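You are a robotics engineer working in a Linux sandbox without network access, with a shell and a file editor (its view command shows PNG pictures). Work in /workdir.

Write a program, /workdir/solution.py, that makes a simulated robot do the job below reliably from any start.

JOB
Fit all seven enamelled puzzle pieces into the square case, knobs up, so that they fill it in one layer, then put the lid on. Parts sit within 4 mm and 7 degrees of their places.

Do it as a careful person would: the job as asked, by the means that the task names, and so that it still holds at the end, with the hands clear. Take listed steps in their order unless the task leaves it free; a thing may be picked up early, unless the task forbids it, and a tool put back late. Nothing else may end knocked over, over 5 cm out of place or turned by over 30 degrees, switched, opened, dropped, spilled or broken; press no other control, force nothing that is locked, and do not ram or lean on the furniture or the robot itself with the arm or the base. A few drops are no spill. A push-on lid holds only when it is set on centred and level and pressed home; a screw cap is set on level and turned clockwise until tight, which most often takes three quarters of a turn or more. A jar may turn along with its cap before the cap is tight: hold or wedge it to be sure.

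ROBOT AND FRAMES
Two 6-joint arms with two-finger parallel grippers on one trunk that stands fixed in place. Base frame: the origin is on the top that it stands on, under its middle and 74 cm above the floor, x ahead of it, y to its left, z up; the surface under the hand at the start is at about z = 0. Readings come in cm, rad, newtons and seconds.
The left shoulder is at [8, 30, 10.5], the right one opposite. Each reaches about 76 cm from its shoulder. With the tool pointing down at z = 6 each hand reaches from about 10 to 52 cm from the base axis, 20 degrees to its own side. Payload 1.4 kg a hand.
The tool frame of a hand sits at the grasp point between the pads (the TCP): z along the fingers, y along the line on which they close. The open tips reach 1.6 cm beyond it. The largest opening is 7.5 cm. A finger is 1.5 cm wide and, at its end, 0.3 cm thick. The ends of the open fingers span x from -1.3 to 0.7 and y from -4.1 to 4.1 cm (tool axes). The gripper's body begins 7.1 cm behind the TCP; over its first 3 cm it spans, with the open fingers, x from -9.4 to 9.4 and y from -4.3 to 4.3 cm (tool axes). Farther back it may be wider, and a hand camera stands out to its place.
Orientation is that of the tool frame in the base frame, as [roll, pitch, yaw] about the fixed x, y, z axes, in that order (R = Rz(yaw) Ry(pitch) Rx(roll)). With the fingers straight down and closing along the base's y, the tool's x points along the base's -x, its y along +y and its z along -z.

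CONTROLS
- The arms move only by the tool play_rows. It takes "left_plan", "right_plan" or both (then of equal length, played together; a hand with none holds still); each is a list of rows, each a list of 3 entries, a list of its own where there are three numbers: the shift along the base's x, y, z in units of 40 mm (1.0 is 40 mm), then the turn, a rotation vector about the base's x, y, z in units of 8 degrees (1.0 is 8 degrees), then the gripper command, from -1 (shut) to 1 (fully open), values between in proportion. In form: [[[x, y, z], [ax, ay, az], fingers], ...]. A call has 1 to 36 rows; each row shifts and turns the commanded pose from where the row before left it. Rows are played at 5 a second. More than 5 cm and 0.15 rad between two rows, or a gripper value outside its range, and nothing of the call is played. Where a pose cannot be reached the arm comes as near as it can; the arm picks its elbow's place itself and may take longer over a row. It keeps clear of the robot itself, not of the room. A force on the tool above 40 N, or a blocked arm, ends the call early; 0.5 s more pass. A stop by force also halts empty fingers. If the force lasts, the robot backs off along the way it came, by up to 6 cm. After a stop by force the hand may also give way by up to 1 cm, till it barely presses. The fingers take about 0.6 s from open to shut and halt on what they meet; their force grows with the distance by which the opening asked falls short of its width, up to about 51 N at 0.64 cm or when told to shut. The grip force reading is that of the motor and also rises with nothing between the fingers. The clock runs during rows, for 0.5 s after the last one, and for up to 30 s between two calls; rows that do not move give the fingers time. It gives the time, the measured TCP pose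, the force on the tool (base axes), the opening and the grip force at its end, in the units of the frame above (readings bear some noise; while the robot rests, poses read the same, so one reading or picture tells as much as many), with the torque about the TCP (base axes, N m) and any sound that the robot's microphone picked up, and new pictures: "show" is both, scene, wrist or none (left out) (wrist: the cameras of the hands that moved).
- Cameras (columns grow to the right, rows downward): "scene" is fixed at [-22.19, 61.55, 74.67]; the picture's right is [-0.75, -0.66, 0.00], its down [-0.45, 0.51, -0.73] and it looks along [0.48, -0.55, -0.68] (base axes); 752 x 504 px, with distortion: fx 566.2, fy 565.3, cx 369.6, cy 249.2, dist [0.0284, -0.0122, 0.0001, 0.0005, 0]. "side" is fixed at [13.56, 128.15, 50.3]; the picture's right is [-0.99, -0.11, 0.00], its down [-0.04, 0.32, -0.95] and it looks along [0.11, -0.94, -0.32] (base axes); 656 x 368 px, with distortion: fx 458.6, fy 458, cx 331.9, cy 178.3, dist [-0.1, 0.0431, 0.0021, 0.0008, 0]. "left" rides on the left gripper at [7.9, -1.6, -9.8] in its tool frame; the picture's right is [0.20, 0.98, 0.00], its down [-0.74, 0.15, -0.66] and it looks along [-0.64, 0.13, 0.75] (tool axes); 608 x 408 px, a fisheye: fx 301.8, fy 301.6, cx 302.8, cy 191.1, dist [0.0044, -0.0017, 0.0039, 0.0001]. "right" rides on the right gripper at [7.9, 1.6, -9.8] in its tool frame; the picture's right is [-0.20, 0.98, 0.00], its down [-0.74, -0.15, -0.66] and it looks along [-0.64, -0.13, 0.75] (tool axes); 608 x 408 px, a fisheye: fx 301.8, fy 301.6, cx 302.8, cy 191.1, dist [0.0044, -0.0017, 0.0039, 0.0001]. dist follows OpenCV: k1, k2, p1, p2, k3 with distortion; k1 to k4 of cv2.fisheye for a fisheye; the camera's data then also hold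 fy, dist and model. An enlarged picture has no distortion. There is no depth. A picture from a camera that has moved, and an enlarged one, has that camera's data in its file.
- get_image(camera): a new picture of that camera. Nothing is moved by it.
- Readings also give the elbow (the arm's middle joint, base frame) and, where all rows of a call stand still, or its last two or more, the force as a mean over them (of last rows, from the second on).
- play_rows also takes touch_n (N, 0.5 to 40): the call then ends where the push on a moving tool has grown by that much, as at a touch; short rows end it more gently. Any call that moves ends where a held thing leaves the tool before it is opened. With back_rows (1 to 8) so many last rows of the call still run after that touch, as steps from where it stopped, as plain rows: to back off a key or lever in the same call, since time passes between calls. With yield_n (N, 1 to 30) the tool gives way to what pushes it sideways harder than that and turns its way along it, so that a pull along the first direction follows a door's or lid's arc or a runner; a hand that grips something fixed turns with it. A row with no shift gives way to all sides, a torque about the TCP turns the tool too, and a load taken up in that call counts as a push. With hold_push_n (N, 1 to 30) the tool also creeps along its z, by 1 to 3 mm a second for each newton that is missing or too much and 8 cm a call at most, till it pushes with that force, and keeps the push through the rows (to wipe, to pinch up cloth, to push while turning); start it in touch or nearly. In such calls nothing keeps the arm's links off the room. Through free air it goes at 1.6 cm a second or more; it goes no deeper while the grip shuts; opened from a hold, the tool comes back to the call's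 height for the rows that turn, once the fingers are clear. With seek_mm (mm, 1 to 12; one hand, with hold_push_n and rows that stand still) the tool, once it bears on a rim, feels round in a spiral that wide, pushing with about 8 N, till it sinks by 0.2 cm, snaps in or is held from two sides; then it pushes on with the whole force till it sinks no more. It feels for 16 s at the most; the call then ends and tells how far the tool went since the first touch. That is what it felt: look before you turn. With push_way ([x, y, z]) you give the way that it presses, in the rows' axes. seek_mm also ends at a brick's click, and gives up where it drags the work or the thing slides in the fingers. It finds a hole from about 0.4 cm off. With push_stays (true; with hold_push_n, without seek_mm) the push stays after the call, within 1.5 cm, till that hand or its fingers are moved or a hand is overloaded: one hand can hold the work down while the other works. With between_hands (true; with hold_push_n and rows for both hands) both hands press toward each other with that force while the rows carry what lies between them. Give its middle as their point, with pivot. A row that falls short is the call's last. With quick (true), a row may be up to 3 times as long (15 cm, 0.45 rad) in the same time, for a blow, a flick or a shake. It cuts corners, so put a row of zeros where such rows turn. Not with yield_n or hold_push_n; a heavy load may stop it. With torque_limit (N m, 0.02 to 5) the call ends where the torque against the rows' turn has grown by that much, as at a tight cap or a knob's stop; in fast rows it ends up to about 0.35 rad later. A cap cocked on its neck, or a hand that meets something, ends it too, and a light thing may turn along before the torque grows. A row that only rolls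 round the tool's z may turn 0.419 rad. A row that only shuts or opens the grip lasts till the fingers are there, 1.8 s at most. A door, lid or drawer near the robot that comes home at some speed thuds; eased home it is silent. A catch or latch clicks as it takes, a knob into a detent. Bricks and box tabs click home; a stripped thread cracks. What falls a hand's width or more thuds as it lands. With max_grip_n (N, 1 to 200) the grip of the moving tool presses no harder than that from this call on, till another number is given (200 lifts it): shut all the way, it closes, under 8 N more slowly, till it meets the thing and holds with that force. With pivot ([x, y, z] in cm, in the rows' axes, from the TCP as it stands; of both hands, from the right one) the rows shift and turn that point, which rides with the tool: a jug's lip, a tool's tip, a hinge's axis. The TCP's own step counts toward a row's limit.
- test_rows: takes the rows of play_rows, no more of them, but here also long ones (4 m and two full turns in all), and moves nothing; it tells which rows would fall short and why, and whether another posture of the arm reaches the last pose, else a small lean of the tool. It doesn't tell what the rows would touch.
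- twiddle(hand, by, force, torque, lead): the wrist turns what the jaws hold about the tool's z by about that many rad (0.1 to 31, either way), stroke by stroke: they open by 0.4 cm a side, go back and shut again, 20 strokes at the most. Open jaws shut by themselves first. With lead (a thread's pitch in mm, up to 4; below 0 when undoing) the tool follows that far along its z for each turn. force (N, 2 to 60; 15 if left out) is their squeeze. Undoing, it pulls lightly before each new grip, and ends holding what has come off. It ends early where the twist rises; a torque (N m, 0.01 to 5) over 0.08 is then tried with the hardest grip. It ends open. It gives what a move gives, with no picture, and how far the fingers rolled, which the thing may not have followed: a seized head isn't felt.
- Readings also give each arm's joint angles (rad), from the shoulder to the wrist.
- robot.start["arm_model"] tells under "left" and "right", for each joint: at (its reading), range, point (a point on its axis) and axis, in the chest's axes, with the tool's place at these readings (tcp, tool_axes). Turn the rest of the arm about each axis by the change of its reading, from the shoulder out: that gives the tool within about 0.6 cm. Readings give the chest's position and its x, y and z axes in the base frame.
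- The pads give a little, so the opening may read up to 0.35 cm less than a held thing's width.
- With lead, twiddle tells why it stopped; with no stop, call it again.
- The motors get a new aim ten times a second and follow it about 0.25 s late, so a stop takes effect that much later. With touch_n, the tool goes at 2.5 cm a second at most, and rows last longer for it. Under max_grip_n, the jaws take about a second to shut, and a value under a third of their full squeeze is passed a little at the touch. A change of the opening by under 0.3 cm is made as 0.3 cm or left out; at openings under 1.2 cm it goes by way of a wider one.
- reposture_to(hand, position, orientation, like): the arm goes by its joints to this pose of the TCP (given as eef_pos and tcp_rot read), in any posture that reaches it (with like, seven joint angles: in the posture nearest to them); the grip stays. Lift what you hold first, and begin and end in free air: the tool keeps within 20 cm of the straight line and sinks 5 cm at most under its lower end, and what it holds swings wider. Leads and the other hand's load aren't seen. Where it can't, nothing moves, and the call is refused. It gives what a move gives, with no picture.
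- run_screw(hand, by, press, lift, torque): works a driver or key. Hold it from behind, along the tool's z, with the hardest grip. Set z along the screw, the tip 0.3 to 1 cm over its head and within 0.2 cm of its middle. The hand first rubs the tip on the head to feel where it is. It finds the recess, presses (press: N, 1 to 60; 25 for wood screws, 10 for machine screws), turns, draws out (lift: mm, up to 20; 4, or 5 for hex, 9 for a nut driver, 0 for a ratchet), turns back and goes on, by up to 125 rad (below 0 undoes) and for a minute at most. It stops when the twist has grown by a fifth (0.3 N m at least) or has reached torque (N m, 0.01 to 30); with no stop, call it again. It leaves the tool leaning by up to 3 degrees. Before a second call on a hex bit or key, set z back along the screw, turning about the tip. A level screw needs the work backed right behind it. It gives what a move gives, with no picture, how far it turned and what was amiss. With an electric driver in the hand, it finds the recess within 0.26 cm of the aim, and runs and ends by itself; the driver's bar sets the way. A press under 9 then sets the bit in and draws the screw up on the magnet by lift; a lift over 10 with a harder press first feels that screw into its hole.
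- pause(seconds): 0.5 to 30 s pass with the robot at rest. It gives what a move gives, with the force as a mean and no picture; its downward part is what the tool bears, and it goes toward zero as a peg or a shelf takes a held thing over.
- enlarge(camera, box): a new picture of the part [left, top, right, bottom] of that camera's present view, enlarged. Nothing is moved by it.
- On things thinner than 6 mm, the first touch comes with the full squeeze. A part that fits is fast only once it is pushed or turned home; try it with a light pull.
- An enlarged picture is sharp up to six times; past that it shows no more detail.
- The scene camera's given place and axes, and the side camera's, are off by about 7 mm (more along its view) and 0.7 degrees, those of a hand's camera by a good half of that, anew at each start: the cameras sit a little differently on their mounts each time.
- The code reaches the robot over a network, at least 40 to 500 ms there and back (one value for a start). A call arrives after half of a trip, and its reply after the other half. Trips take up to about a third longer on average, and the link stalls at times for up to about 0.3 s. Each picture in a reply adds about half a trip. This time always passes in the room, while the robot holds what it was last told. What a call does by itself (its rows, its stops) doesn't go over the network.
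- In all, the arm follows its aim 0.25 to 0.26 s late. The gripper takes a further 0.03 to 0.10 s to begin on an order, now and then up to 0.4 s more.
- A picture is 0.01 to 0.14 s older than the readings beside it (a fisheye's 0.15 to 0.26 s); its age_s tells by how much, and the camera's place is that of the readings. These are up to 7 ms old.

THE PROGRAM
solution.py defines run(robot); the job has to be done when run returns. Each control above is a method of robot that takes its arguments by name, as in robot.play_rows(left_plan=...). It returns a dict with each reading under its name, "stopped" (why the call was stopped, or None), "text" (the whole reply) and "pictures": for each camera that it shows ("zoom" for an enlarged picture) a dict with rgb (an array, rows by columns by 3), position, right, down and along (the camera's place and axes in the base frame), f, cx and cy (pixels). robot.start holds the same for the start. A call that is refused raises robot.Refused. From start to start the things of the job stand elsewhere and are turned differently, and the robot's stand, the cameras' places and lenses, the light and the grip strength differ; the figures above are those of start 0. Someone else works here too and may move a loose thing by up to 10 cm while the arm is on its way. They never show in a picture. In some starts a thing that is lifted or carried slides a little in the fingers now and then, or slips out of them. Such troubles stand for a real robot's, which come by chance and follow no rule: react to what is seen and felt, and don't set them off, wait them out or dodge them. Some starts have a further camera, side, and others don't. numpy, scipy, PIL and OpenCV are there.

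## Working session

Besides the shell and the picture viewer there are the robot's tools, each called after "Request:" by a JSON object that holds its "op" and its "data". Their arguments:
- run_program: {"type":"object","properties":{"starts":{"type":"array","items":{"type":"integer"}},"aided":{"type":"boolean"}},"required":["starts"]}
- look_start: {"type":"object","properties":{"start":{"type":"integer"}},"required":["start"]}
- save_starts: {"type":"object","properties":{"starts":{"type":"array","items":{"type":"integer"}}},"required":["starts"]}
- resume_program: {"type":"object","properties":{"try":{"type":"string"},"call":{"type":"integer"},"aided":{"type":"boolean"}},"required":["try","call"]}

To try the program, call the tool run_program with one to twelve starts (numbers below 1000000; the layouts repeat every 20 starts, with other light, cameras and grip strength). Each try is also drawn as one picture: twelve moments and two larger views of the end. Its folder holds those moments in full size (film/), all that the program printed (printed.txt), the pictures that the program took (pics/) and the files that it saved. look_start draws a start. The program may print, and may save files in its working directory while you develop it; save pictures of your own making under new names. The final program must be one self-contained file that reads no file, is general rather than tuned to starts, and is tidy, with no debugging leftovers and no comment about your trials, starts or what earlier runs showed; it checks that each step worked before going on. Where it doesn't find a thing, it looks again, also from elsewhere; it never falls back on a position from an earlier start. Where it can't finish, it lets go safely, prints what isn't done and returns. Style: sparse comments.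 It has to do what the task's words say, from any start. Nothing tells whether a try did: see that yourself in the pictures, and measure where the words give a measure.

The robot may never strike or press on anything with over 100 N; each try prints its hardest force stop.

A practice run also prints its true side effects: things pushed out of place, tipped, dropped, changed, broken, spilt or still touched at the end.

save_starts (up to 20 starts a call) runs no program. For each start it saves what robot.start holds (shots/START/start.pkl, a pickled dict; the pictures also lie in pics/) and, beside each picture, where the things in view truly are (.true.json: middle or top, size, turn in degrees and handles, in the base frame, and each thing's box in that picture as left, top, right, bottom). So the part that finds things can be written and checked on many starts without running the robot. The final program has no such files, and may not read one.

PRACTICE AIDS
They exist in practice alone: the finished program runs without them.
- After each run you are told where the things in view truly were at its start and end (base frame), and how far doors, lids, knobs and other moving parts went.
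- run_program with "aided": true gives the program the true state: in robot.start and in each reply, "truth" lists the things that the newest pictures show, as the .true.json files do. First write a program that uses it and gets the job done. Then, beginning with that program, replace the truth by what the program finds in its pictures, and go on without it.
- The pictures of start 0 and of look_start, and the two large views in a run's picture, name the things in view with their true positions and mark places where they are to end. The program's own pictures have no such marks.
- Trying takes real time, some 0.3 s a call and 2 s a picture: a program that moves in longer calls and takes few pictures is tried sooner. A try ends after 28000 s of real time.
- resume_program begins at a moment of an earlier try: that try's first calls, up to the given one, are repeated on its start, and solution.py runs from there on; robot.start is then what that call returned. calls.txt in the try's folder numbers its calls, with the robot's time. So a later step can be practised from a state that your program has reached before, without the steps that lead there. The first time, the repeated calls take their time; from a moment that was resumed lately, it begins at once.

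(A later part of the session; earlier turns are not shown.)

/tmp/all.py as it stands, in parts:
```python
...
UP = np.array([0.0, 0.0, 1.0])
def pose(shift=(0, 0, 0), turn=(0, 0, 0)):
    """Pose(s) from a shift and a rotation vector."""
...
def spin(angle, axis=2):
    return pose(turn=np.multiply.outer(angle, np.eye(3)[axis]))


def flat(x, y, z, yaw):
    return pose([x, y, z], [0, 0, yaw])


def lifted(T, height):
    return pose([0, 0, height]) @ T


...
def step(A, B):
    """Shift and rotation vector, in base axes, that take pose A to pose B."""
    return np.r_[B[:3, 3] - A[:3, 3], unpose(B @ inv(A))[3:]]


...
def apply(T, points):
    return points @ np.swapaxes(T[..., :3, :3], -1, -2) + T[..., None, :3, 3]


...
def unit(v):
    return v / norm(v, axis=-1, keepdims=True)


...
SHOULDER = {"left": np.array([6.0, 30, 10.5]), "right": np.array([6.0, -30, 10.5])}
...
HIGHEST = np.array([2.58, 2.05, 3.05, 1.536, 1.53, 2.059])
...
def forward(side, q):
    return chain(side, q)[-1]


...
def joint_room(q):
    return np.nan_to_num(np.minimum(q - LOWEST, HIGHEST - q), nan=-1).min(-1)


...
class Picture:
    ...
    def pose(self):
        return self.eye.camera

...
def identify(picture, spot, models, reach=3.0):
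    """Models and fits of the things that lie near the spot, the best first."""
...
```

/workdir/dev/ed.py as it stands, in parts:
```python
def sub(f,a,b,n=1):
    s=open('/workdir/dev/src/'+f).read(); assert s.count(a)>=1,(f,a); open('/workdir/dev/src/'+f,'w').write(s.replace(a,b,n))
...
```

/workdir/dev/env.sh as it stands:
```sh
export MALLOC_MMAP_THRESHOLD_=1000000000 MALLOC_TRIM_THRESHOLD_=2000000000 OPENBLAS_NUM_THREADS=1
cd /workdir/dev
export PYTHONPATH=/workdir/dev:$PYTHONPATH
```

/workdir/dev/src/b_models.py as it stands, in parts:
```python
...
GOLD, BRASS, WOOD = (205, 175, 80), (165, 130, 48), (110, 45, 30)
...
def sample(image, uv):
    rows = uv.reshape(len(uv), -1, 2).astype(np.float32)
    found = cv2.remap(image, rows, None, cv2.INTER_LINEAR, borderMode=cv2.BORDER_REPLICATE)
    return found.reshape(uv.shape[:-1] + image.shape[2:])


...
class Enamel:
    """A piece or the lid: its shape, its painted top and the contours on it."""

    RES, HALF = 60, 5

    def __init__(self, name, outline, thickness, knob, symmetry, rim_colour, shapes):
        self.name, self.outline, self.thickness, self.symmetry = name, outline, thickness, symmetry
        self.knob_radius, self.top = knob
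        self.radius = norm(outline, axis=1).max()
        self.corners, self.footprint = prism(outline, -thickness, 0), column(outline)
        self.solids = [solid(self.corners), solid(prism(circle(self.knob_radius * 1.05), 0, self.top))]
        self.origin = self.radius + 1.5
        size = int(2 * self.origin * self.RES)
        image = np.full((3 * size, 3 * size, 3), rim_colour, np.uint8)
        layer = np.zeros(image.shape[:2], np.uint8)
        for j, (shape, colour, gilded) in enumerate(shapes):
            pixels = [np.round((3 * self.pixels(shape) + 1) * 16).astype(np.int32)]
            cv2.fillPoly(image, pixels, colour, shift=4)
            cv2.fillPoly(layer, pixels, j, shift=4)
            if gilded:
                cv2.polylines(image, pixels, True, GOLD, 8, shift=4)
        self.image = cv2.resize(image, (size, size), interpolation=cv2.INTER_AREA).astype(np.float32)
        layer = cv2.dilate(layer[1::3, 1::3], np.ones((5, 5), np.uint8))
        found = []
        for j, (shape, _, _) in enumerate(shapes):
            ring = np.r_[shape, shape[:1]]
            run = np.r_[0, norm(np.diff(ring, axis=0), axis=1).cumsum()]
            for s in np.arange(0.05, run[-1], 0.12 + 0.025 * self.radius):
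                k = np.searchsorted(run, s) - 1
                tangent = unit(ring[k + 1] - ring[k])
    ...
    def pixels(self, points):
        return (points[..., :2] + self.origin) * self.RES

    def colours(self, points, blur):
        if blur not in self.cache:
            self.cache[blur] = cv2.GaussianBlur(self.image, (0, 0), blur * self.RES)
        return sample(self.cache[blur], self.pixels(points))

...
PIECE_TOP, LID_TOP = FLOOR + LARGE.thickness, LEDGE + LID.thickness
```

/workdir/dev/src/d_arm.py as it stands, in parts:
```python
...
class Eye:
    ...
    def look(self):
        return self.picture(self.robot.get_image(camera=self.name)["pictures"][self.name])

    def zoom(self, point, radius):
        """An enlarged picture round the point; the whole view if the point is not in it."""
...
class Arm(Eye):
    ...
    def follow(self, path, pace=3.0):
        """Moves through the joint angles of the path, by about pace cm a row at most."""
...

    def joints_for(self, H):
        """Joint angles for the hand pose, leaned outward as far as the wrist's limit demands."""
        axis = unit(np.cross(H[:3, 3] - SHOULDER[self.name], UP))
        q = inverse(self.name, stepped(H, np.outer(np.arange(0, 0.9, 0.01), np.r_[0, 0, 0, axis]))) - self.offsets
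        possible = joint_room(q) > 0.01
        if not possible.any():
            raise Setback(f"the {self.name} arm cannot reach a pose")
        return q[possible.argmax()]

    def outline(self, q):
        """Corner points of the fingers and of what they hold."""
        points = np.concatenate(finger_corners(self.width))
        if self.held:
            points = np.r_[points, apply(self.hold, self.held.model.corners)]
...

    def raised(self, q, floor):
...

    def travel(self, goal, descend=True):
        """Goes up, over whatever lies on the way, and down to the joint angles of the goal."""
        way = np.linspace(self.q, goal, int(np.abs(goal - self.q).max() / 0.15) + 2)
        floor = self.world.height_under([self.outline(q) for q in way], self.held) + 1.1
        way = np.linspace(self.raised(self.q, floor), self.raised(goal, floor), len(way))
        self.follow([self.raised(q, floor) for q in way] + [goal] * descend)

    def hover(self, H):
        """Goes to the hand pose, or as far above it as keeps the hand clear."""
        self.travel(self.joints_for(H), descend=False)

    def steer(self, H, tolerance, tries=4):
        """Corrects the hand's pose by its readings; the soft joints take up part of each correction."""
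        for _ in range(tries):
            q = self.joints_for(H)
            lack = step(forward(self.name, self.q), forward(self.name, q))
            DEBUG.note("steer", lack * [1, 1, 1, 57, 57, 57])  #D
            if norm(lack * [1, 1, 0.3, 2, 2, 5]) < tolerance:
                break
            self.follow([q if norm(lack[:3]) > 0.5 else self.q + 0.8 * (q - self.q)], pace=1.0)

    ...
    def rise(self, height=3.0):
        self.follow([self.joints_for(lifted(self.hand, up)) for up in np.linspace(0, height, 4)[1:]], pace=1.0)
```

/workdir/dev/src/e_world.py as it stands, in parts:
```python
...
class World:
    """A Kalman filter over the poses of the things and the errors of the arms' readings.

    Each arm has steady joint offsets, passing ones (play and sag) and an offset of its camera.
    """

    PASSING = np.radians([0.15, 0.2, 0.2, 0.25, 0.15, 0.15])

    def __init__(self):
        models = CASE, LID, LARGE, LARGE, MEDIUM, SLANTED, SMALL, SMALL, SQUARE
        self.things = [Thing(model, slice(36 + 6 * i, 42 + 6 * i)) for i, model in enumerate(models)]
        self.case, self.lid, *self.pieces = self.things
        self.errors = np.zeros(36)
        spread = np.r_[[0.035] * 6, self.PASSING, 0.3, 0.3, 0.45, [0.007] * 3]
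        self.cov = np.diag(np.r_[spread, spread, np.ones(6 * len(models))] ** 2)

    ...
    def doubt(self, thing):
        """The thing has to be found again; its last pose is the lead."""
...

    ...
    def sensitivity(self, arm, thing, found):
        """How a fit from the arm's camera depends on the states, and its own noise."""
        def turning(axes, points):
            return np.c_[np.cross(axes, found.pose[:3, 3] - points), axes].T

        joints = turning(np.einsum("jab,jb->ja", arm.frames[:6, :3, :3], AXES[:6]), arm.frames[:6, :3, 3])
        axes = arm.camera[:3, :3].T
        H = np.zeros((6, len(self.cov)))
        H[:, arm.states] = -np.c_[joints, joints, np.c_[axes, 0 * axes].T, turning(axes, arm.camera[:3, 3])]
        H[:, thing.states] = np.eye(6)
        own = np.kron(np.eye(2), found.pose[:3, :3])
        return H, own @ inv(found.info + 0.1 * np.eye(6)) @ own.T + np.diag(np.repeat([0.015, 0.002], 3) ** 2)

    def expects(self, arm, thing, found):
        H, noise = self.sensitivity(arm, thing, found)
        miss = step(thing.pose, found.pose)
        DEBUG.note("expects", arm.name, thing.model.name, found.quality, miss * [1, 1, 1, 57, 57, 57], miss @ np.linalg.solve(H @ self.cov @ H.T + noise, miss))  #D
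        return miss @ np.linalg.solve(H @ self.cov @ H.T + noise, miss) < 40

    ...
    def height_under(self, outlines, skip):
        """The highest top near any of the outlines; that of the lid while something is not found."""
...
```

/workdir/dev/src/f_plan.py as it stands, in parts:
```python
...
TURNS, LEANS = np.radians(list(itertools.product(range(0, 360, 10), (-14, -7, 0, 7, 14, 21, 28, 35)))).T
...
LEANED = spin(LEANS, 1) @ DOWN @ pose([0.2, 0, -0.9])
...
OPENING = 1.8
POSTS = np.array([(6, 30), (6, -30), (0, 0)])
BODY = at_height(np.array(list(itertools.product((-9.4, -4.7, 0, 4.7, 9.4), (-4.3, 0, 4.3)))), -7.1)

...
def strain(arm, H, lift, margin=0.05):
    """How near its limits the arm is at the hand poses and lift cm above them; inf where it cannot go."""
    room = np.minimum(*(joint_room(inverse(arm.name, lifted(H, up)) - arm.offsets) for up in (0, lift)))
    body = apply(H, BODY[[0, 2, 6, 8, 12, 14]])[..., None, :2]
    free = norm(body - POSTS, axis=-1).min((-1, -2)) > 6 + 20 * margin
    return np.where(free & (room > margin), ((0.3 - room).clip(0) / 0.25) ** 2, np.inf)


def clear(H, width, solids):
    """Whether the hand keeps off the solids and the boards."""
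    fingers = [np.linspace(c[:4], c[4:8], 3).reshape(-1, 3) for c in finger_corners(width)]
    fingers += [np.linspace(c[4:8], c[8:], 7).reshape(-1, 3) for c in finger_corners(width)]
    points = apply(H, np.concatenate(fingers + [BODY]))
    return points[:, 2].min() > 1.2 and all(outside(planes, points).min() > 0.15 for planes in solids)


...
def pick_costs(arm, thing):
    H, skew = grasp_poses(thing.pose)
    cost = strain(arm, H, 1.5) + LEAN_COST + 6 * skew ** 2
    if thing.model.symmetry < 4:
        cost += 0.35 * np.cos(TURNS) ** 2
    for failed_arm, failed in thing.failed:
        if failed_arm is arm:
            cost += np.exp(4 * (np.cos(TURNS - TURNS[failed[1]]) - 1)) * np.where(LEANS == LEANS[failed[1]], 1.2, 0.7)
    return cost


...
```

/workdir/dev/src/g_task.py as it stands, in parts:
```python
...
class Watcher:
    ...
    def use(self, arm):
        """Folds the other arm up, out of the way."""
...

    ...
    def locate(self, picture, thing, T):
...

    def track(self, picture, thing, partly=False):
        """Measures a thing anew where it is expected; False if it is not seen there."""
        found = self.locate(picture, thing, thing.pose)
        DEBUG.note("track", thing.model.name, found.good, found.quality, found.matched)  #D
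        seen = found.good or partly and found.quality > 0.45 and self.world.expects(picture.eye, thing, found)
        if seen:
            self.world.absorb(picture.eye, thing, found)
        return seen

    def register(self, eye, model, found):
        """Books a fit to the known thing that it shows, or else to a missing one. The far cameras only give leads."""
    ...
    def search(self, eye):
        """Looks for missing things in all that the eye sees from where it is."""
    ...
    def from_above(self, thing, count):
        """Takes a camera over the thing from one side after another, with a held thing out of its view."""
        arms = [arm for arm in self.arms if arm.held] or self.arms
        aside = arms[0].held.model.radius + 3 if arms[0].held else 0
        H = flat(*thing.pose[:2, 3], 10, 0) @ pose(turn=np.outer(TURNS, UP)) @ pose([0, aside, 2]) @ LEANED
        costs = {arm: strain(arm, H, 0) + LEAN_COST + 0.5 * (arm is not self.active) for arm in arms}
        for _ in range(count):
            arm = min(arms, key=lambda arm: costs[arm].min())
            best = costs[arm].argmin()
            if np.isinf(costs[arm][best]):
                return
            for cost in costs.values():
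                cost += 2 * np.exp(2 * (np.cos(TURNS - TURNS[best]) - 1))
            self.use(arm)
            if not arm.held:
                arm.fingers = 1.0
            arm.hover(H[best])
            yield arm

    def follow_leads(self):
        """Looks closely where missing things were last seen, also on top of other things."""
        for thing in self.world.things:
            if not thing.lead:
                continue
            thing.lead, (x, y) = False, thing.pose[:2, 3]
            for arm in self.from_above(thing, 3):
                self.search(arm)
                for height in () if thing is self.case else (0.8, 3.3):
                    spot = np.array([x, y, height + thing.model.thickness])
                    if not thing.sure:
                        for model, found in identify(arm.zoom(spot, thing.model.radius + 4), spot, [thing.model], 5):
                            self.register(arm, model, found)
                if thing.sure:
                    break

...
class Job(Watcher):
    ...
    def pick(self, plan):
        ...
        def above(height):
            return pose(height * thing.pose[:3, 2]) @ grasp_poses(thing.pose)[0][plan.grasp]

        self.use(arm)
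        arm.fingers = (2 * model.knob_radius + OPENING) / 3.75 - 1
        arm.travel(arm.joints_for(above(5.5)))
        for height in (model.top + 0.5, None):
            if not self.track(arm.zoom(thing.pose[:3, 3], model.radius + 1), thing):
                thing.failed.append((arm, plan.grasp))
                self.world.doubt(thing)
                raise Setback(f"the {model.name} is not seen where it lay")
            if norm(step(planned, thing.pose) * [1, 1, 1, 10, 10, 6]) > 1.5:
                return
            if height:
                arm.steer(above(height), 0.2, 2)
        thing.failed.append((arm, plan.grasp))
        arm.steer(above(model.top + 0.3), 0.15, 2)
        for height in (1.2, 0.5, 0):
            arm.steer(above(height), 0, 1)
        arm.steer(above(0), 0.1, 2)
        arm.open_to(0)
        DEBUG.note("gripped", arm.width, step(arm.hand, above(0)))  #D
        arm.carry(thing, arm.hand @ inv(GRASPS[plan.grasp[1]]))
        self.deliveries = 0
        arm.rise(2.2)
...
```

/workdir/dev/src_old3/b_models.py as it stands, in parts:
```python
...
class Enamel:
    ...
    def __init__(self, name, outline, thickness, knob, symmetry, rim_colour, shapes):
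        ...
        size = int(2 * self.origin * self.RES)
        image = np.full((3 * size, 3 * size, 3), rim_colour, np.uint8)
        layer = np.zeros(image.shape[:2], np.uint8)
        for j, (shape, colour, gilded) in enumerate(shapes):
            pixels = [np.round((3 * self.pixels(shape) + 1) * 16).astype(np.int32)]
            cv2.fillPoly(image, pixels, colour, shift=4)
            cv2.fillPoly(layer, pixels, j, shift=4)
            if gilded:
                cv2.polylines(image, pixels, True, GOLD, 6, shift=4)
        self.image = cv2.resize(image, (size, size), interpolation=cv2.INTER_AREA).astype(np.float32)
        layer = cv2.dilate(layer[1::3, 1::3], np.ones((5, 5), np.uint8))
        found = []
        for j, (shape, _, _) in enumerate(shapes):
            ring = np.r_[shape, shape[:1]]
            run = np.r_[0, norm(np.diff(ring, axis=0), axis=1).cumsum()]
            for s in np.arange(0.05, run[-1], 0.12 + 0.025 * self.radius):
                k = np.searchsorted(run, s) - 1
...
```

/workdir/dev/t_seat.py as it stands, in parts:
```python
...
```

View /workdir/runs/024_start227/film.png

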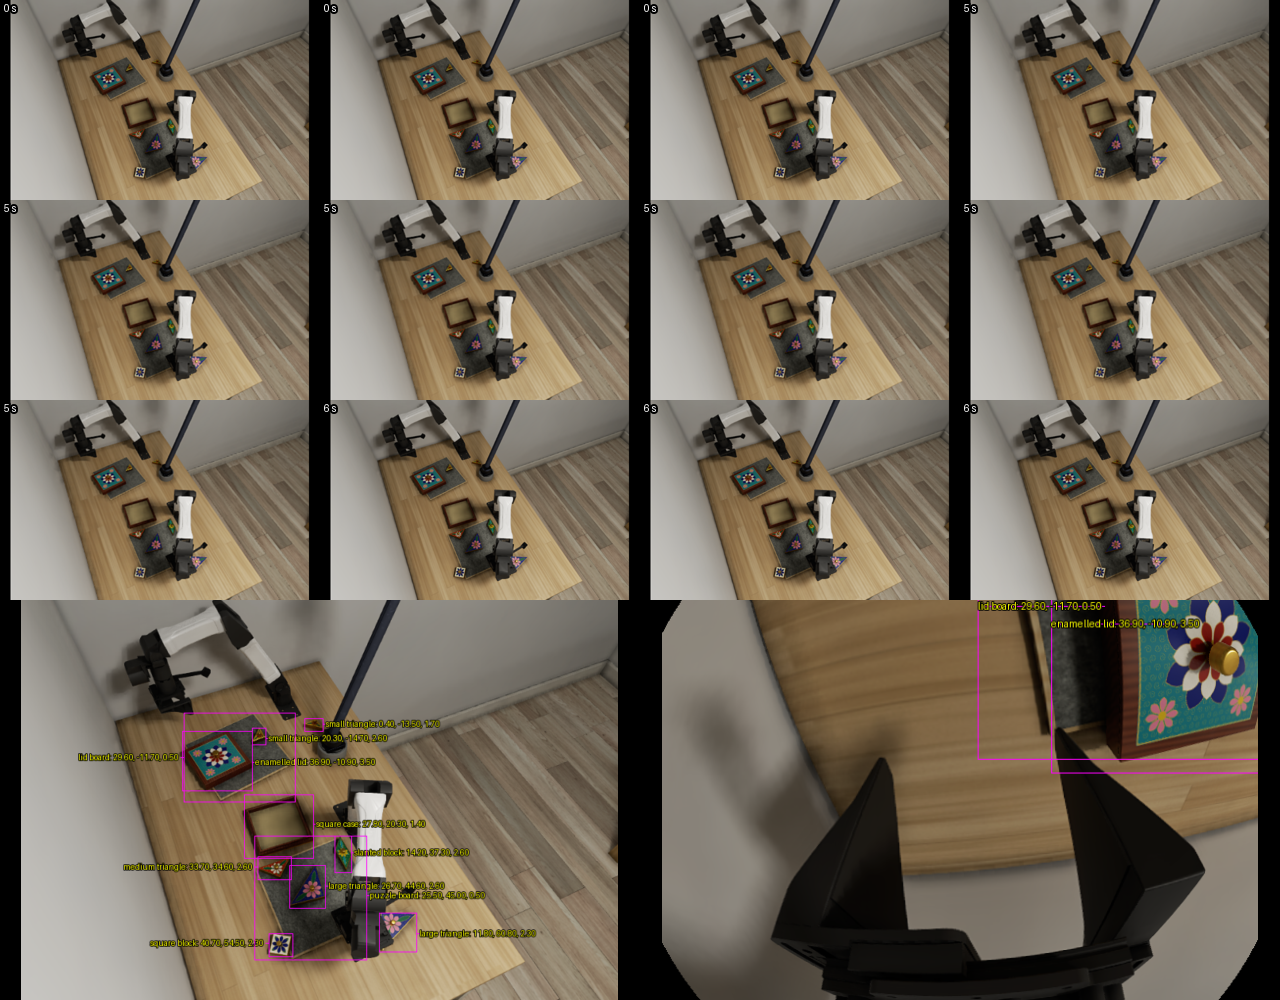

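```bash
. /workdir/dev/env.sh; cat > /tmp/e.py <<'E'
from ed import *
# memory
sub('b_models.py','RES, HALF = 60, 5','RES, HALF = 48, 5')
sub('b_models.py','self.origin = self.radius + 1.5','self.origin = np.abs(outline).max() + 1')
sub('b_models.py','True, GOLD, 8, shift=4','True, GOLD, 6, shift=4')
sub('b_models.py','interpolation=cv2.INTER_AREA).astype(np.float32)','interpolation=cv2.INTER_AREA)')
sub('b_models.py','return sample(self.cache[blur], self.pixels(points))','return np.float32(sample(self.cache[blur], self.pixels(points)))')
# filter
sub('e_world.py','PASSING = np.radians([0.15, 0.2, 0.2, 0.25, 0.15, 0.15])','OFFSETS, PASSING = np.radians([(1, 1.5, 2, 2.8, 1.8, 2), (0.2, 0.25, 0.25, 0.3, 0.35, 0.2)])')
sub('e_world.py','np.r_[[0.035] * 6, self.PASSING','np.r_[self.OFFSETS, self.PASSING')
sub('e_world.py','''        return H, own @ inv(found.info + 0.1 * np.eye(6)) @ own.T + np.diag(np.repeat([0.015, 0.002], 3) ** 2)
''','''        floor = np.repeat([0.01, 0.001], 3) * max(norm(step(arm.camera, found.pose)[:3]) - 17, 1.8)
        return H, own @ inv(found.info + 0.1 * np.eye(6)) @ own.T + np.diag(floor ** 2)
''')
sub('e_world.py','noise, miss) < 40','noise, miss) < 25')
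# clearance
sub('f_plan.py','POSTS = np.array([(6, 30), (6, -30), (0, 0)])\n','''# The arms' bases and the pole between them, and how far the gripper's body keeps from each.
POSTS, BERTHS = np.array([(6, 30), (6, -30), (0, 0)]), np.array([10.5, 10.5, 7])
''')
between('f_plan.py','''    body = apply(H, BODY''','def clear(','''    posts = POSTS @ H[..., :2, :2] + (7.5 * H[..., 2, :2] - (H[..., :2, 3:] * H[..., :2, :2]).sum(-2))[..., None, :]
    crowding = (BERTHS - norm((np.abs(posts + [2, 0]) - [7.4, 4.3]).clip(0), axis=-1)).clip(0).max(-1)
    return np.where(room > margin, ((0.3 - room).clip(0) / 0.25) ** 2 + (crowding / 1.5) ** 2, np.inf)


''')
between('d_arm.py','    def travel(self','    def hover(','''    def drawn_out(self, q):
        """The same hand pose, but far enough from the arm's base for the wrist to turn."""
        H = forward(self.name, q + self.offsets)
        out = (H[:3, 3] - SHOULDER[self.name]) * [1, 1, 0]
        return q if norm(out) > 17 else self.joints_for(pose(17 * unit(out) - out) @ H)

    def travel(self, goal, descend=True):
        """Goes up, over whatever lies on the way, and down to the joint angles of the goal."""
        def way(start, end):
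            between = np.linspace(self.drawn_out(start), self.drawn_out(end), int(np.abs(end - start).max() / 0.15) + 2)
            return [start, *between, end]

        floor = self.world.height_under([self.outline(q) for q in way(self.q, goal)], self.held) + 1.1
        self.follow([self.raised(q, floor) for q in way(self.raised(self.q, floor), self.raised(goal, floor))] + [goal] * descend)

''')
sub('d_arm.py','''    def joints_for(self, H):''','''    def joints_for(self, H, margin=0.05):''')
sub('d_arm.py','possible = joint_room(q) > 0.01','possible = joint_room(q) > margin')
sub('d_arm.py','''            q = self.joints_for(H)
            lack''','''            q = self.joints_for(H, 0.01)
            lack''')
sub('d_arm.py','self.joints_for(lifted(self.hand, up))','self.joints_for(lifted(self.hand, up), 0.01)')
# task
sub('g_task.py','found.quality > 0.45 and','found.quality > 0.33 and')
sub('g_task.py','''        H = flat(*thing.pose[:2, 3], 10, 0) @ pose(turn=np.outer(TURNS, UP)) @ pose([0, aside, 2]) @ LEANED
''','''        H = flat(*thing.pose[:2, 3], PIECE_TOP, 0) @ spin(TURNS) @ LEANED @ pose([0, aside, -6] + thing.model.radius * np.array([0.35, 0, -0.4]))
''')
between('g_task.py','''                self.search(arm)
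                for height''','''                if thing.sure:
                    break''','''                found = self.locate(arm.look(), thing, thing.pose)
                if found.good:
                    self.register(arm, thing.model, found)
                if not thing.sure:
                    self.search(arm)
                for height in () if thing is self.case else (0.8, 3.3):
                    spot = np.array([x, y, height + thing.model.thickness])
                    if not thing.sure:
                        for model, found in identify(arm.zoom(spot, thing.model.radius + 4), spot, [thing.model], 5):
                            self.register(arm, model, found)
''')
sub('g_task.py','''        self.use(arm)
        arm.fingers = (2''','''        thing.failed.append((arm, plan.grasp))
        self.use(arm)
        arm.fingers = (2''')
sub('g_task.py','''                thing.failed.append((arm, plan.grasp))
                self.world.doubt(thing)''','''                self.world.doubt(thing)''')
sub('g_task.py','''> 1.5:
                return
''','''> 1.5:
                thing.failed.pop()
                return
''')
sub('g_task.py','''        thing.failed.append((arm, plan.grasp))
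        arm.steer(above(model.top + 0.3)''','''        arm.steer(above(model.top + 0.3)''')
E
python /tmp/e.py; grep -n "failed" src/*; python t_plan2.py; cat > /tmp/p.py <<'E'
import resource
from lib import *
print(resource.getrusage(0).ru_maxrss/1024)
E
python /tmp/p.py
```

```text
src/e_world.py:10:        self.failed = []
src/f_plan.py:56:    for failed_arm, failed in thing.failed:
src/f_plan.py:57:        if failed_arm is arm:
src/f_plan.py:58:            cost += np.exp(4 * (np.cos(TURNS - TURNS[failed[1]]) - 1)) * np.where(LEANS == LEANS[failed[1]], 1.2, 0.7)
src/g_task.py:230:        thing.failed.append((arm, plan.grasp))
src/g_task.py:239:                thing.failed.pop()
0 l0.1/-14 l0.1/-14 l0.8/7 l0.0/-7 r0.3/14 l0.1/-7 r0.0/-7 r0.1/-14 [] 0.4s
1 l0.1/0 l0.3/7 l0.4/14 l0.0/0 r0.0/-7 l0.0/-7 r0.0/-7 r0.1/-7 [] 0.4s
2 l0.3/-14 l0.2/14 l0.1/-14 r0.0/-7 r0.0/0 l0.0/7 r1.6/21 r0.0/0 [] 0.4s
3 l0.0/0 l0.1/-7 l0.0/0 l0.0/0 r0.0/-7 l0.0/7 r0.1/0 r0.0/-7 [] 0.4s
4 r0.0/7 r1.8/21 r0.1/7 r0.0/0 r0.0/7 l1.2/14 r0.0/0 r0.3/14 [] 0.4s
5 l0.0/0 l0.0/-7 l0.1/-14 l0.1/-14 l0.1/0 l0.4/14 r1.6/21 r1.4/21 [] 0.4s
6 l0.0/-7 l0.1/7 l0.0/0 l0.1/-14 r0.1/-7 l0.0/0 r0.2/-14 r0.1/-14 [] 0.5s
7 l0.0/0 l0.0/-7 l0.0/0 l4.2/21 l0.1/-7 l0.1/7 l0.2/7 l0.5/14 [] 0.8s
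8 l0.0/-7 l0.0/-7 l0.0/0 l0.0/0 l0.0/-7 l1.1/14 l0.2/-14 r2.3/7 [] 0.6s
9 l0.0/0 l0.0/-7 l0.0/0 l0.0/0 l0.0/0 l0.0/0 l0.1/7 l0.8/21 [] 0.4s
10 l0.1/-14 l1.4/-7 l0.1/7 l0.2/-14 r0.1/0 l0.0/-7 r0.3/0 r0.1/7 [] 0.4s
11 r0.1/-14 r0.9/14 r1.7/14 r0.0/0 r0.0/-7 l2.5/14 r0.0/0 r0.0/-7 [] 0.6s
12 l0.1/-7 l0.1/0 r0.1/-14 r0.0/-7 r0.0/0 l0.2/-14 r0.0/0 r0.0/0 [] 0.5s
13 l0.1/-14 l0.2/-14 l0.1/-14 l0.0/-7 r0.0/-7 l0.0/0 r0.0/0 r0.0/0 [] 0.4s
14 l0.0/0 l0.1/-7 l0.0/-7 l0.0/0 r0.0/0 l0.0/0 r0.0/0 r0.0/0 [] 0.4s
15 r0.9/21 r1.8/21 r0.0/-7 r0.0/0 r0.0/0 l0.8/21 r0.0/0 r0.6/14 [] 0.4s
16 r0.0/0 l0.1/-7 l0.4/-14 r0.0/-7 r0.0/0 l0.1/-14 r0.0/0 r0.2/14 [] 0.4s
17 l0.6/14 l0.2/7 r0.4/14 r0.0/-7 r0.0/0 l0.1/-14 r0.0/0 r0.0/0 [] 0.4s
18 l0.5/14 l0.2/7 r0.2/7 r0.0/-7 r0.0/0 l0.3/-14 r0.0/0 r0.0/0 [] 0.4s
19 l0.0/0 l0.0/0 r0.0/0 l0.0/-7 r0.0/0 l0.0/-7 r0.0/0 r0.1/7 [] 0.4s
136.79296875
```

```bash
. /workdir/dev/env.sh; cat > /tmp/e.py <<'E'
from ed import *
sub('d_arm.py','possible = joint_room(q) > margin','possible = (joint_room(q) > 0.01) & (q[:, 3] < HIGHEST[3] - margin)')
sub('e_world.py','self.failed = []','self.tried = []')
between('f_plan.py','    for failed_arm, failed','    return cost\n','''    for tried_arm, (_, i) in thing.tried:
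        if tried_arm is arm:
            cost += np.exp(4 * (np.cos(TURNS - TURNS[i]) - 1)) * np.where(LEANS == LEANS[i], 1.2, 0.7)
''')
sub('g_task.py','thing.failed','thing.tried',5)
E
python /tmp/e.py; ls /tmp/b1.pkl; python t_seat.py > /tmp/new.txt; python t_hold.py > /tmp/newh.txt; mv src src_new; cp -r src_old5 src; python t_seat.py > /tmp/old.txt; python t_hold.py > /tmp/oldh.txt; rm -r src; mv src_new src; paste -d'\n' /tmp/old.txt /tmp/new.txt | grep "vis 0.[68]"; wc -l /tmp/oldh.txt /tmp/newh.txt; grep -c False /tmp/oldh.txt /tmp/newh.txt; python build.py
```

```text
/tmp/b1.pkl
large triangle   vis 0.6 n 22 good 1.00 q [0.98 1.  ] dz [-0.2  -0.14  0.01  0.12  0.36] max [0.17 0.33 0.52] tilt [0.88 1.69 2.59]
large triangle   vis 0.6 n 22 good 1.00 q [0.98 1.  ] dz [-0.2  -0.14  0.01  0.12  0.36] max [0.17 0.33 0.52] tilt [0.88 1.69 2.54]
large triangle   vis 0.8 n 67 good 1.00 q [0.98 0.99] dz [-0.12 -0.05  0.07  0.16  0.3 ] max [0.17 0.27 0.43] tilt [0.82 1.42 2.4 ]
large triangle   vis 0.8 n 67 good 1.00 q [0.98 0.99] dz [-0.12 -0.06  0.06  0.15  0.29] max [0.15 0.27 0.43] tilt [0.78 1.36 2.36]
medium triangle  vis 0.6 n  8 good 1.00 q [0.87 0.95] dz [-0.17 -0.16 -0.07  0.08  0.29] max [0.15 0.42 0.51] tilt [1.08 2.5  4.16]
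medium triangle  vis 0.6 n  8 good 1.00 q [0.86 0.95] dz [-0.17 -0.16 -0.07  0.08  0.29] max [0.15 0.42 0.51] tilt [1.02 2.43 4.26]
medium triangle  vis 0.8 n 30 good 1.00 q [0.84 0.95] dz [-0.41 -0.3  -0.13  0.01  0.04] max [0.18 0.35 0.44] tilt [0.56 0.95 2.34]
medium triangle  vis 0.8 n 30 good 1.00 q [0.84 0.95] dz [-0.41 -0.3  -0.14  0.01  0.03] max [0.18 0.37 0.44] tilt [0.54 0.89 2.36]
slanted piece    vis 0.6 n  3 good 1.00 q [0.81 0.87] dz [-0.1  -0.09 -0.03  0.05  0.07] max [0.15 0.18 0.19] tilt [1.08 1.21 1.24]
slanted piece    vis 0.6 n  3 good 1.00 q [0.83 0.88] dz [-0.11 -0.09 -0.03  0.04  0.06] max [0.14 0.18 0.19] tilt [1.13 1.24 1.27]
slanted piece    vis 0.8 n 29 good 1.00 q [0.83 0.97] dz [-0.11 -0.09  0.03  0.15  0.18] max [0.18 0.28 0.35] tilt [1.33 2.66 3.06]
slanted piece    vis 0.8 n 29 good 1.00 q [0.83 0.97] dz [-0.12 -0.1   0.01  0.14  0.17] max [0.16 0.27 0.34] tilt [1.29 2.51 3.18]
small triangle   vis 0.6 n  3 good 0.67 q [0.67 0.67] dz [0.02 0.03 0.04 0.05 0.05] max [0.05 0.07 0.07] tilt [0.35 0.46 0.49]
small triangle   vis 0.6 n  3 good 0.67 q [0.65 0.65] dz [0.02 0.03 0.04 0.05 0.05] max [0.05 0.07 0.08] tilt [0.37 0.48 0.51]
small triangle   vis 0.8 n 55 good 1.00 q [0.66 0.79] dz [-0.22 -0.08  0.05  0.15  0.24] max [0.12 0.22 0.29] tilt [0.62 1.48 2.52]
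small triangle   vis 0.8 n 55 good 1.00 q [0.66 0.78] dz [-0.22 -0.08  0.05  0.15  0.24] max [0.11 0.22 0.28] tilt [0.6  1.48 2.4 ]
square           vis 0.6 n  4 good 1.00 q [0.93 1.  ] dz [-0.3  -0.17  0.15  0.18  0.18] max [0.21 0.35 0.41] tilt [0.76 1.61 1.95]
square           vis 0.6 n  4 good 1.00 q [0.92 1.  ] dz [-0.31 -0.18  0.14  0.18  0.18] max [0.21 0.36 0.42] tilt [0.78 1.66 2.02]
square           vis 0.8 n 24 good 1.00 q [0.93 0.99] dz [-0.12 -0.04  0.08  0.15  0.19] max [0.13 0.24 0.34] tilt [0.74 2.3  2.79]
square           vis 0.8 n 24 good 1.00 q [0.92 1.  ] dz [-0.12 -0.04  0.08  0.15  0.19] max [0.13 0.25 0.33] tilt [0.75 2.29 2.64]
  53 /tmp/oldh.txt
  53 /tmp/newh.txt
 106 total
/tmp/oldh.txt:1
/tmp/newh.txt:1
1564 lines
```

Request:
{"op": "run_program", "data": {"starts": [247,230,233,235,238]}}

```text
start 247: the program ran to its end; ended at 506 s after 343 calls; force stops 0; side effects: none; picture: runs/025_start247/film.png
truly, at the start (base frame, cm): square case middle [27.8, 20.3, 1.4], turned -95.0 degrees; large triangle middle [26.7, 44.6, 2.6], turned 36.0 degrees; large triangle middle [11.8, 60.8, 2.3], turned -159.0 degrees; medium triangle middle [33.7, 34.6, 2.6], turned -2.0 degrees; square block middle [40.7, 54.5, 2.3], turned 10.0 degrees; slanted block middle [14.2, 37.3, 2.6], turned -88.0 degrees; small triangle middle [20.3, -14.7, 2.6], turned 48.0 degrees; small triangle middle [0.4, -13.5, 1.7], turned 140.0 degrees; enamelled lid middle [36.9, -10.9, 3.5], turned -81.0 degrees; puzzle board middle [25.5, 45.0, 0.5], turned -90.0 degrees; lid board middle [29.6, -11.7, 0.5], turned -81.0 degrees; large petal middle [25.3, 62.5, -33.8], turned 0.0 degrees
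truly, at the end (base frame, cm): square case middle [27.8, 20.3, 1.4], turned -95.0 degrees; large triangle middle [27.3, 16.6, 2.6], turned -5.0 degrees; large triangle middle [31.3, 19.9, 2.6], turned 85.0 degrees; medium triangle middle [22.7, 26.1, 2.6], turned 40.0 degrees; square block middle [28.1, 23.9, 2.6], turned -95.0 degrees; slanted block middle [22.2, 19.0, 2.6], turned 85.0 degrees; small triangle middle [25.9, 20.4, 2.6], turned -95.0 degrees; small triangle middle [31.8, 25.3, 2.6], turned 175.0 degrees; enamelled lid middle [27.8, 20.3, 4.7], turned 85.0 degrees
truly, parts that move: red gift box inner wall turns from 90 (shut) to 0 (open) degrees: -0 at the start, -0 to -0 on the way, -0 at the end
Setback: the small triangle is not in the fingers.
Setback: the left arm was stopped: out of reach.
Done: all pieces are in the case and the lid is on.
real 341 s, 92 pictures, 2 setbacks

start 230: the program ran to its end; ended at 720 s after 420 calls; force stops 0; side effects: none; picture: runs/025_start230/film.png
truly, at the start (base frame, cm): square case middle [36.6, -1.1, 1.4], turned -89.0 degrees; large triangle middle [36.9, 25.5, 2.6], turned 148.0 degrees; large triangle middle [18.6, 32.9, 2.1], turned 114.0 degrees; medium triangle middle [40.8, 13.1, 2.6], turned 175.0 degrees; square block middle [41.7, 39.8, 2.4], turned -143.0 degrees; slanted block middle [24.2, 17.3, 2.6], turned -88.0 degrees; small triangle middle [31.8, -21.2, 2.6], turned 96.0 degrees; small triangle middle [18.0, -38.1, 1.7], turned 84.0 degrees; enamelled lid middle [38.0, -38.0, 3.5], turned -21.0 degrees; lid board middle [37.5, -27.9, 0.5], turned -83.0 degrees; puzzle board middle [35.5, 25.0, 0.5], turned -90.0 degrees
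truly, at the end (base frame, cm): square case middle [36.6, -1.1, 1.4], turned -89.0 degrees; large triangle middle [40.2, -1.1, 2.6], turned 90.0 degrees; large triangle middle [36.5, 2.6, 2.6], turned -179.0 degrees; medium triangle middle [31.3, -6.6, 2.6], turned 136.0 degrees; square block middle [33.1, -1.1, 2.6], turned -179.0 degrees; slanted block middle [38.3, -6.5, 2.6], turned -180.0 degrees; small triangle middle [31.1, 2.6, 2.6], turned -90.0 degrees; small triangle middle [36.5, -3.0, 2.6], turned 1.0 degrees; enamelled lid middle [36.6, -1.1, 4.7], turned 91.0 degrees
Setback: the large triangle is not in the fingers.
Setback: the left arm cannot reach a pose.
Setback: the left arm cannot reach a pose.
Setback: the left arm cannot reach a pose.
Setback: the left arm cannot reach a pose.
Done: all pieces are in the case and the lid is on.
real 444 s, 115 pictures, 5 setbacks

start 233: the program ran to its end; ended at 629 s after 475 calls; force stops 0; side effects: none; picture: runs/025_start233/film.png
truly, at the start (base frame, cm): square case middle [31.0, -6.3, 1.4], turned -3.0 degrees; large triangle middle [39.5, 19.5, 2.6], turned 38.0 degrees; large triangle middle [23.3, 30.3, 2.6], turned 62.0 degrees; medium triangle middle [46.9, 9.8, 2.6], turned 0.0 degrees; square block middle [39.6, 35.5, 2.3], turned -100.0 degrees; slanted block middle [27.3, 11.8, 2.6], turned -86.0 degrees; small triangle middle [28.6, -30.4, 2.6], turned -88.0 degrees; small triangle middle [25.3, -41.5, 2.5], turned -10.0 degrees; enamelled lid middle [42.0, -39.3, 3.5], turned 81.0 degrees; lid board middle [39.5, -36.0, 0.5], turned -88.0 degrees; puzzle board middle [38.3, 19.9, 0.5], turned -88.0 degrees
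truly, at the end (base frame, cm): square case middle [31.0, -6.3, 1.4], turned -3.0 degrees; large triangle middle [34.7, -6.6, 2.6], turned 87.0 degrees; large triangle middle [30.8, -10.0, 2.6], turned -3.0 degrees; medium triangle middle [25.8, -0.7, 2.6], turned 43.0 degrees; square block middle [31.0, -2.7, 2.6], turned 178.0 degrees; slanted block middle [25.5, -8.0, 2.6], turned 87.0 degrees; small triangle middle [29.3, -6.3, 2.6], turned -92.0 degrees; small triangle middle [34.8, -1.1, 2.6], turned 178.0 degrees; enamelled lid middle [31.0, -6.3, 4.7], turned -2.0 degrees
Setback: the large triangle is not seen where it lay.
Setback: the left arm was stopped: out of reach.
Setback: the small triangle is not seen in the fingers.
Setback: the small triangle is not seen in the fingers.
Setback: the small triangle is not seen in the fingers.
Setback: the small triangle is not seen in the fingers.
Setback: the small triangle is not seen in its slot.
Done: all pieces are in the case and the lid is on.
real 443 s, 141 pictures, 7 setbacks

start 235: the program ran to its end; ended at 801 s after 467 calls; force stops 0; side effects: none; picture: runs/025_start235/film.png
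truly, at the start (base frame, cm): square case middle [31.8, -20.8, 1.4], turned -89.0 degrees; large triangle middle [44.5, 8.9, 2.6], turned -173.0 degrees; large triangle middle [23.8, 21.6, 2.2], turned -61.0 degrees; medium triangle middle [41.8, -2.4, 2.6], turned -22.0 degrees; square block middle [45.2, 20.2, 2.3], turned -73.0 degrees; slanted block middle [24.2, -2.7, 2.6], turned -88.0 degrees; small triangle middle [9.9, -49.2, 1.7], turned -157.0 degrees; small triangle middle [26.7, -50.6, 2.6], turned -54.0 degrees; enamelled lid middle [49.8, -57.0, 3.3], turned -170.0 degrees; lid board middle [38.8, -50.9, 0.5], turned -84.0 degrees; puzzle board middle [35.5, 5.0, 0.5], turned -90.0 degrees
truly, at the end (base frame, cm): square case middle [31.8, -20.8, 1.4], turned -89.0 degrees; large triangle middle [35.2, -20.9, 2.6], turned 91.0 degrees; large triangle middle [31.7, -24.5, 2.6], turned 1.0 degrees; medium triangle middle [26.3, -15.5, 2.6], turned 46.0 degrees; square block middle [31.7, -17.3, 2.6], turned 1.0 degrees; slanted block middle [26.3, -22.8, 2.6], turned 91.0 degrees; small triangle middle [29.9, -20.9, 2.6], turned -89.0 degrees; small triangle middle [35.1, -15.3, 2.6], turned -179.0 degrees; enamelled lid middle [31.8, -20.8, 4.7], turned 1.0 degrees
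Setback: the case is not seen where it stood.
Setback: the case is not seen where it stood.
Setback: no arm can take the large triangle.
Setback: the right arm cannot reach a pose.
Setback: the right arm cannot reach a pose.
Setback: the right arm cannot reach a pose.
Setback: the right arm cannot reach a pose.
Setback: the slanted piece is not seen where it lay.
Setback: the left arm was stopped: out of reach.
Setback: the right arm was stopped: out of reach.
Done: all pieces are in the case and the lid is on.
real 528 s, 136 pictures, 10 setbacks

start 238: the program ran to its end; ended at 507 s after 346 calls; force stops 0; side effects: none; picture: runs/025_start238/film.png
truly, at the start (base frame, cm): square case middle [33.5, -10.5, 1.4], turned -90.0 degrees; large triangle middle [36.7, 14.6, 2.6], turned 36.0 degrees; large triangle middle [25.7, 28.6, 2.6], turned -18.0 degrees; medium triangle middle [41.6, 2.1, 2.6], turned -2.0 degrees; square block middle [51.2, 25.8, 2.3], turned -23.0 degrees; slanted block middle [24.2, 7.3, 2.6], turned -88.0 degrees; small triangle middle [26.7, -30.9, 2.6], turned 10.0 degrees; small triangle middle [28.2, -41.2, 2.6], turned -31.0 degrees; enamelled lid middle [47.4, -31.6, 3.5], turned 158.0 degrees; lid board middle [36.8, -37.1, 0.5], turned -85.0 degrees; puzzle board middle [35.5, 15.0, 0.5], turned -90.0 degrees
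truly, at the end (base frame, cm): square case middle [33.5, -10.5, 1.4], turned -90.0 degrees; large triangle middle [33.5, -6.9, 2.6], turned 180.0 degrees; large triangle middle [37.1, -10.5, 2.6], turned 90.0 degrees; medium triangle middle [28.0, -16.0, 2.6], turned 135.0 degrees; square block middle [29.8, -10.6, 2.6], turned 0.0 degrees; slanted block middle [35.5, -16.0, 2.6], turned -180.0 degrees; small triangle middle [33.6, -12.4, 2.6], turned 0.0 degrees; small triangle middle [28.1, -7.0, 2.6], turned -90.0 degrees; enamelled lid middle [33.5, -10.5, 4.7], turned -180.0 degrees
Done: all pieces are in the case and the lid is on.
real 334 s, 95 pictures, 0 setbacks
```

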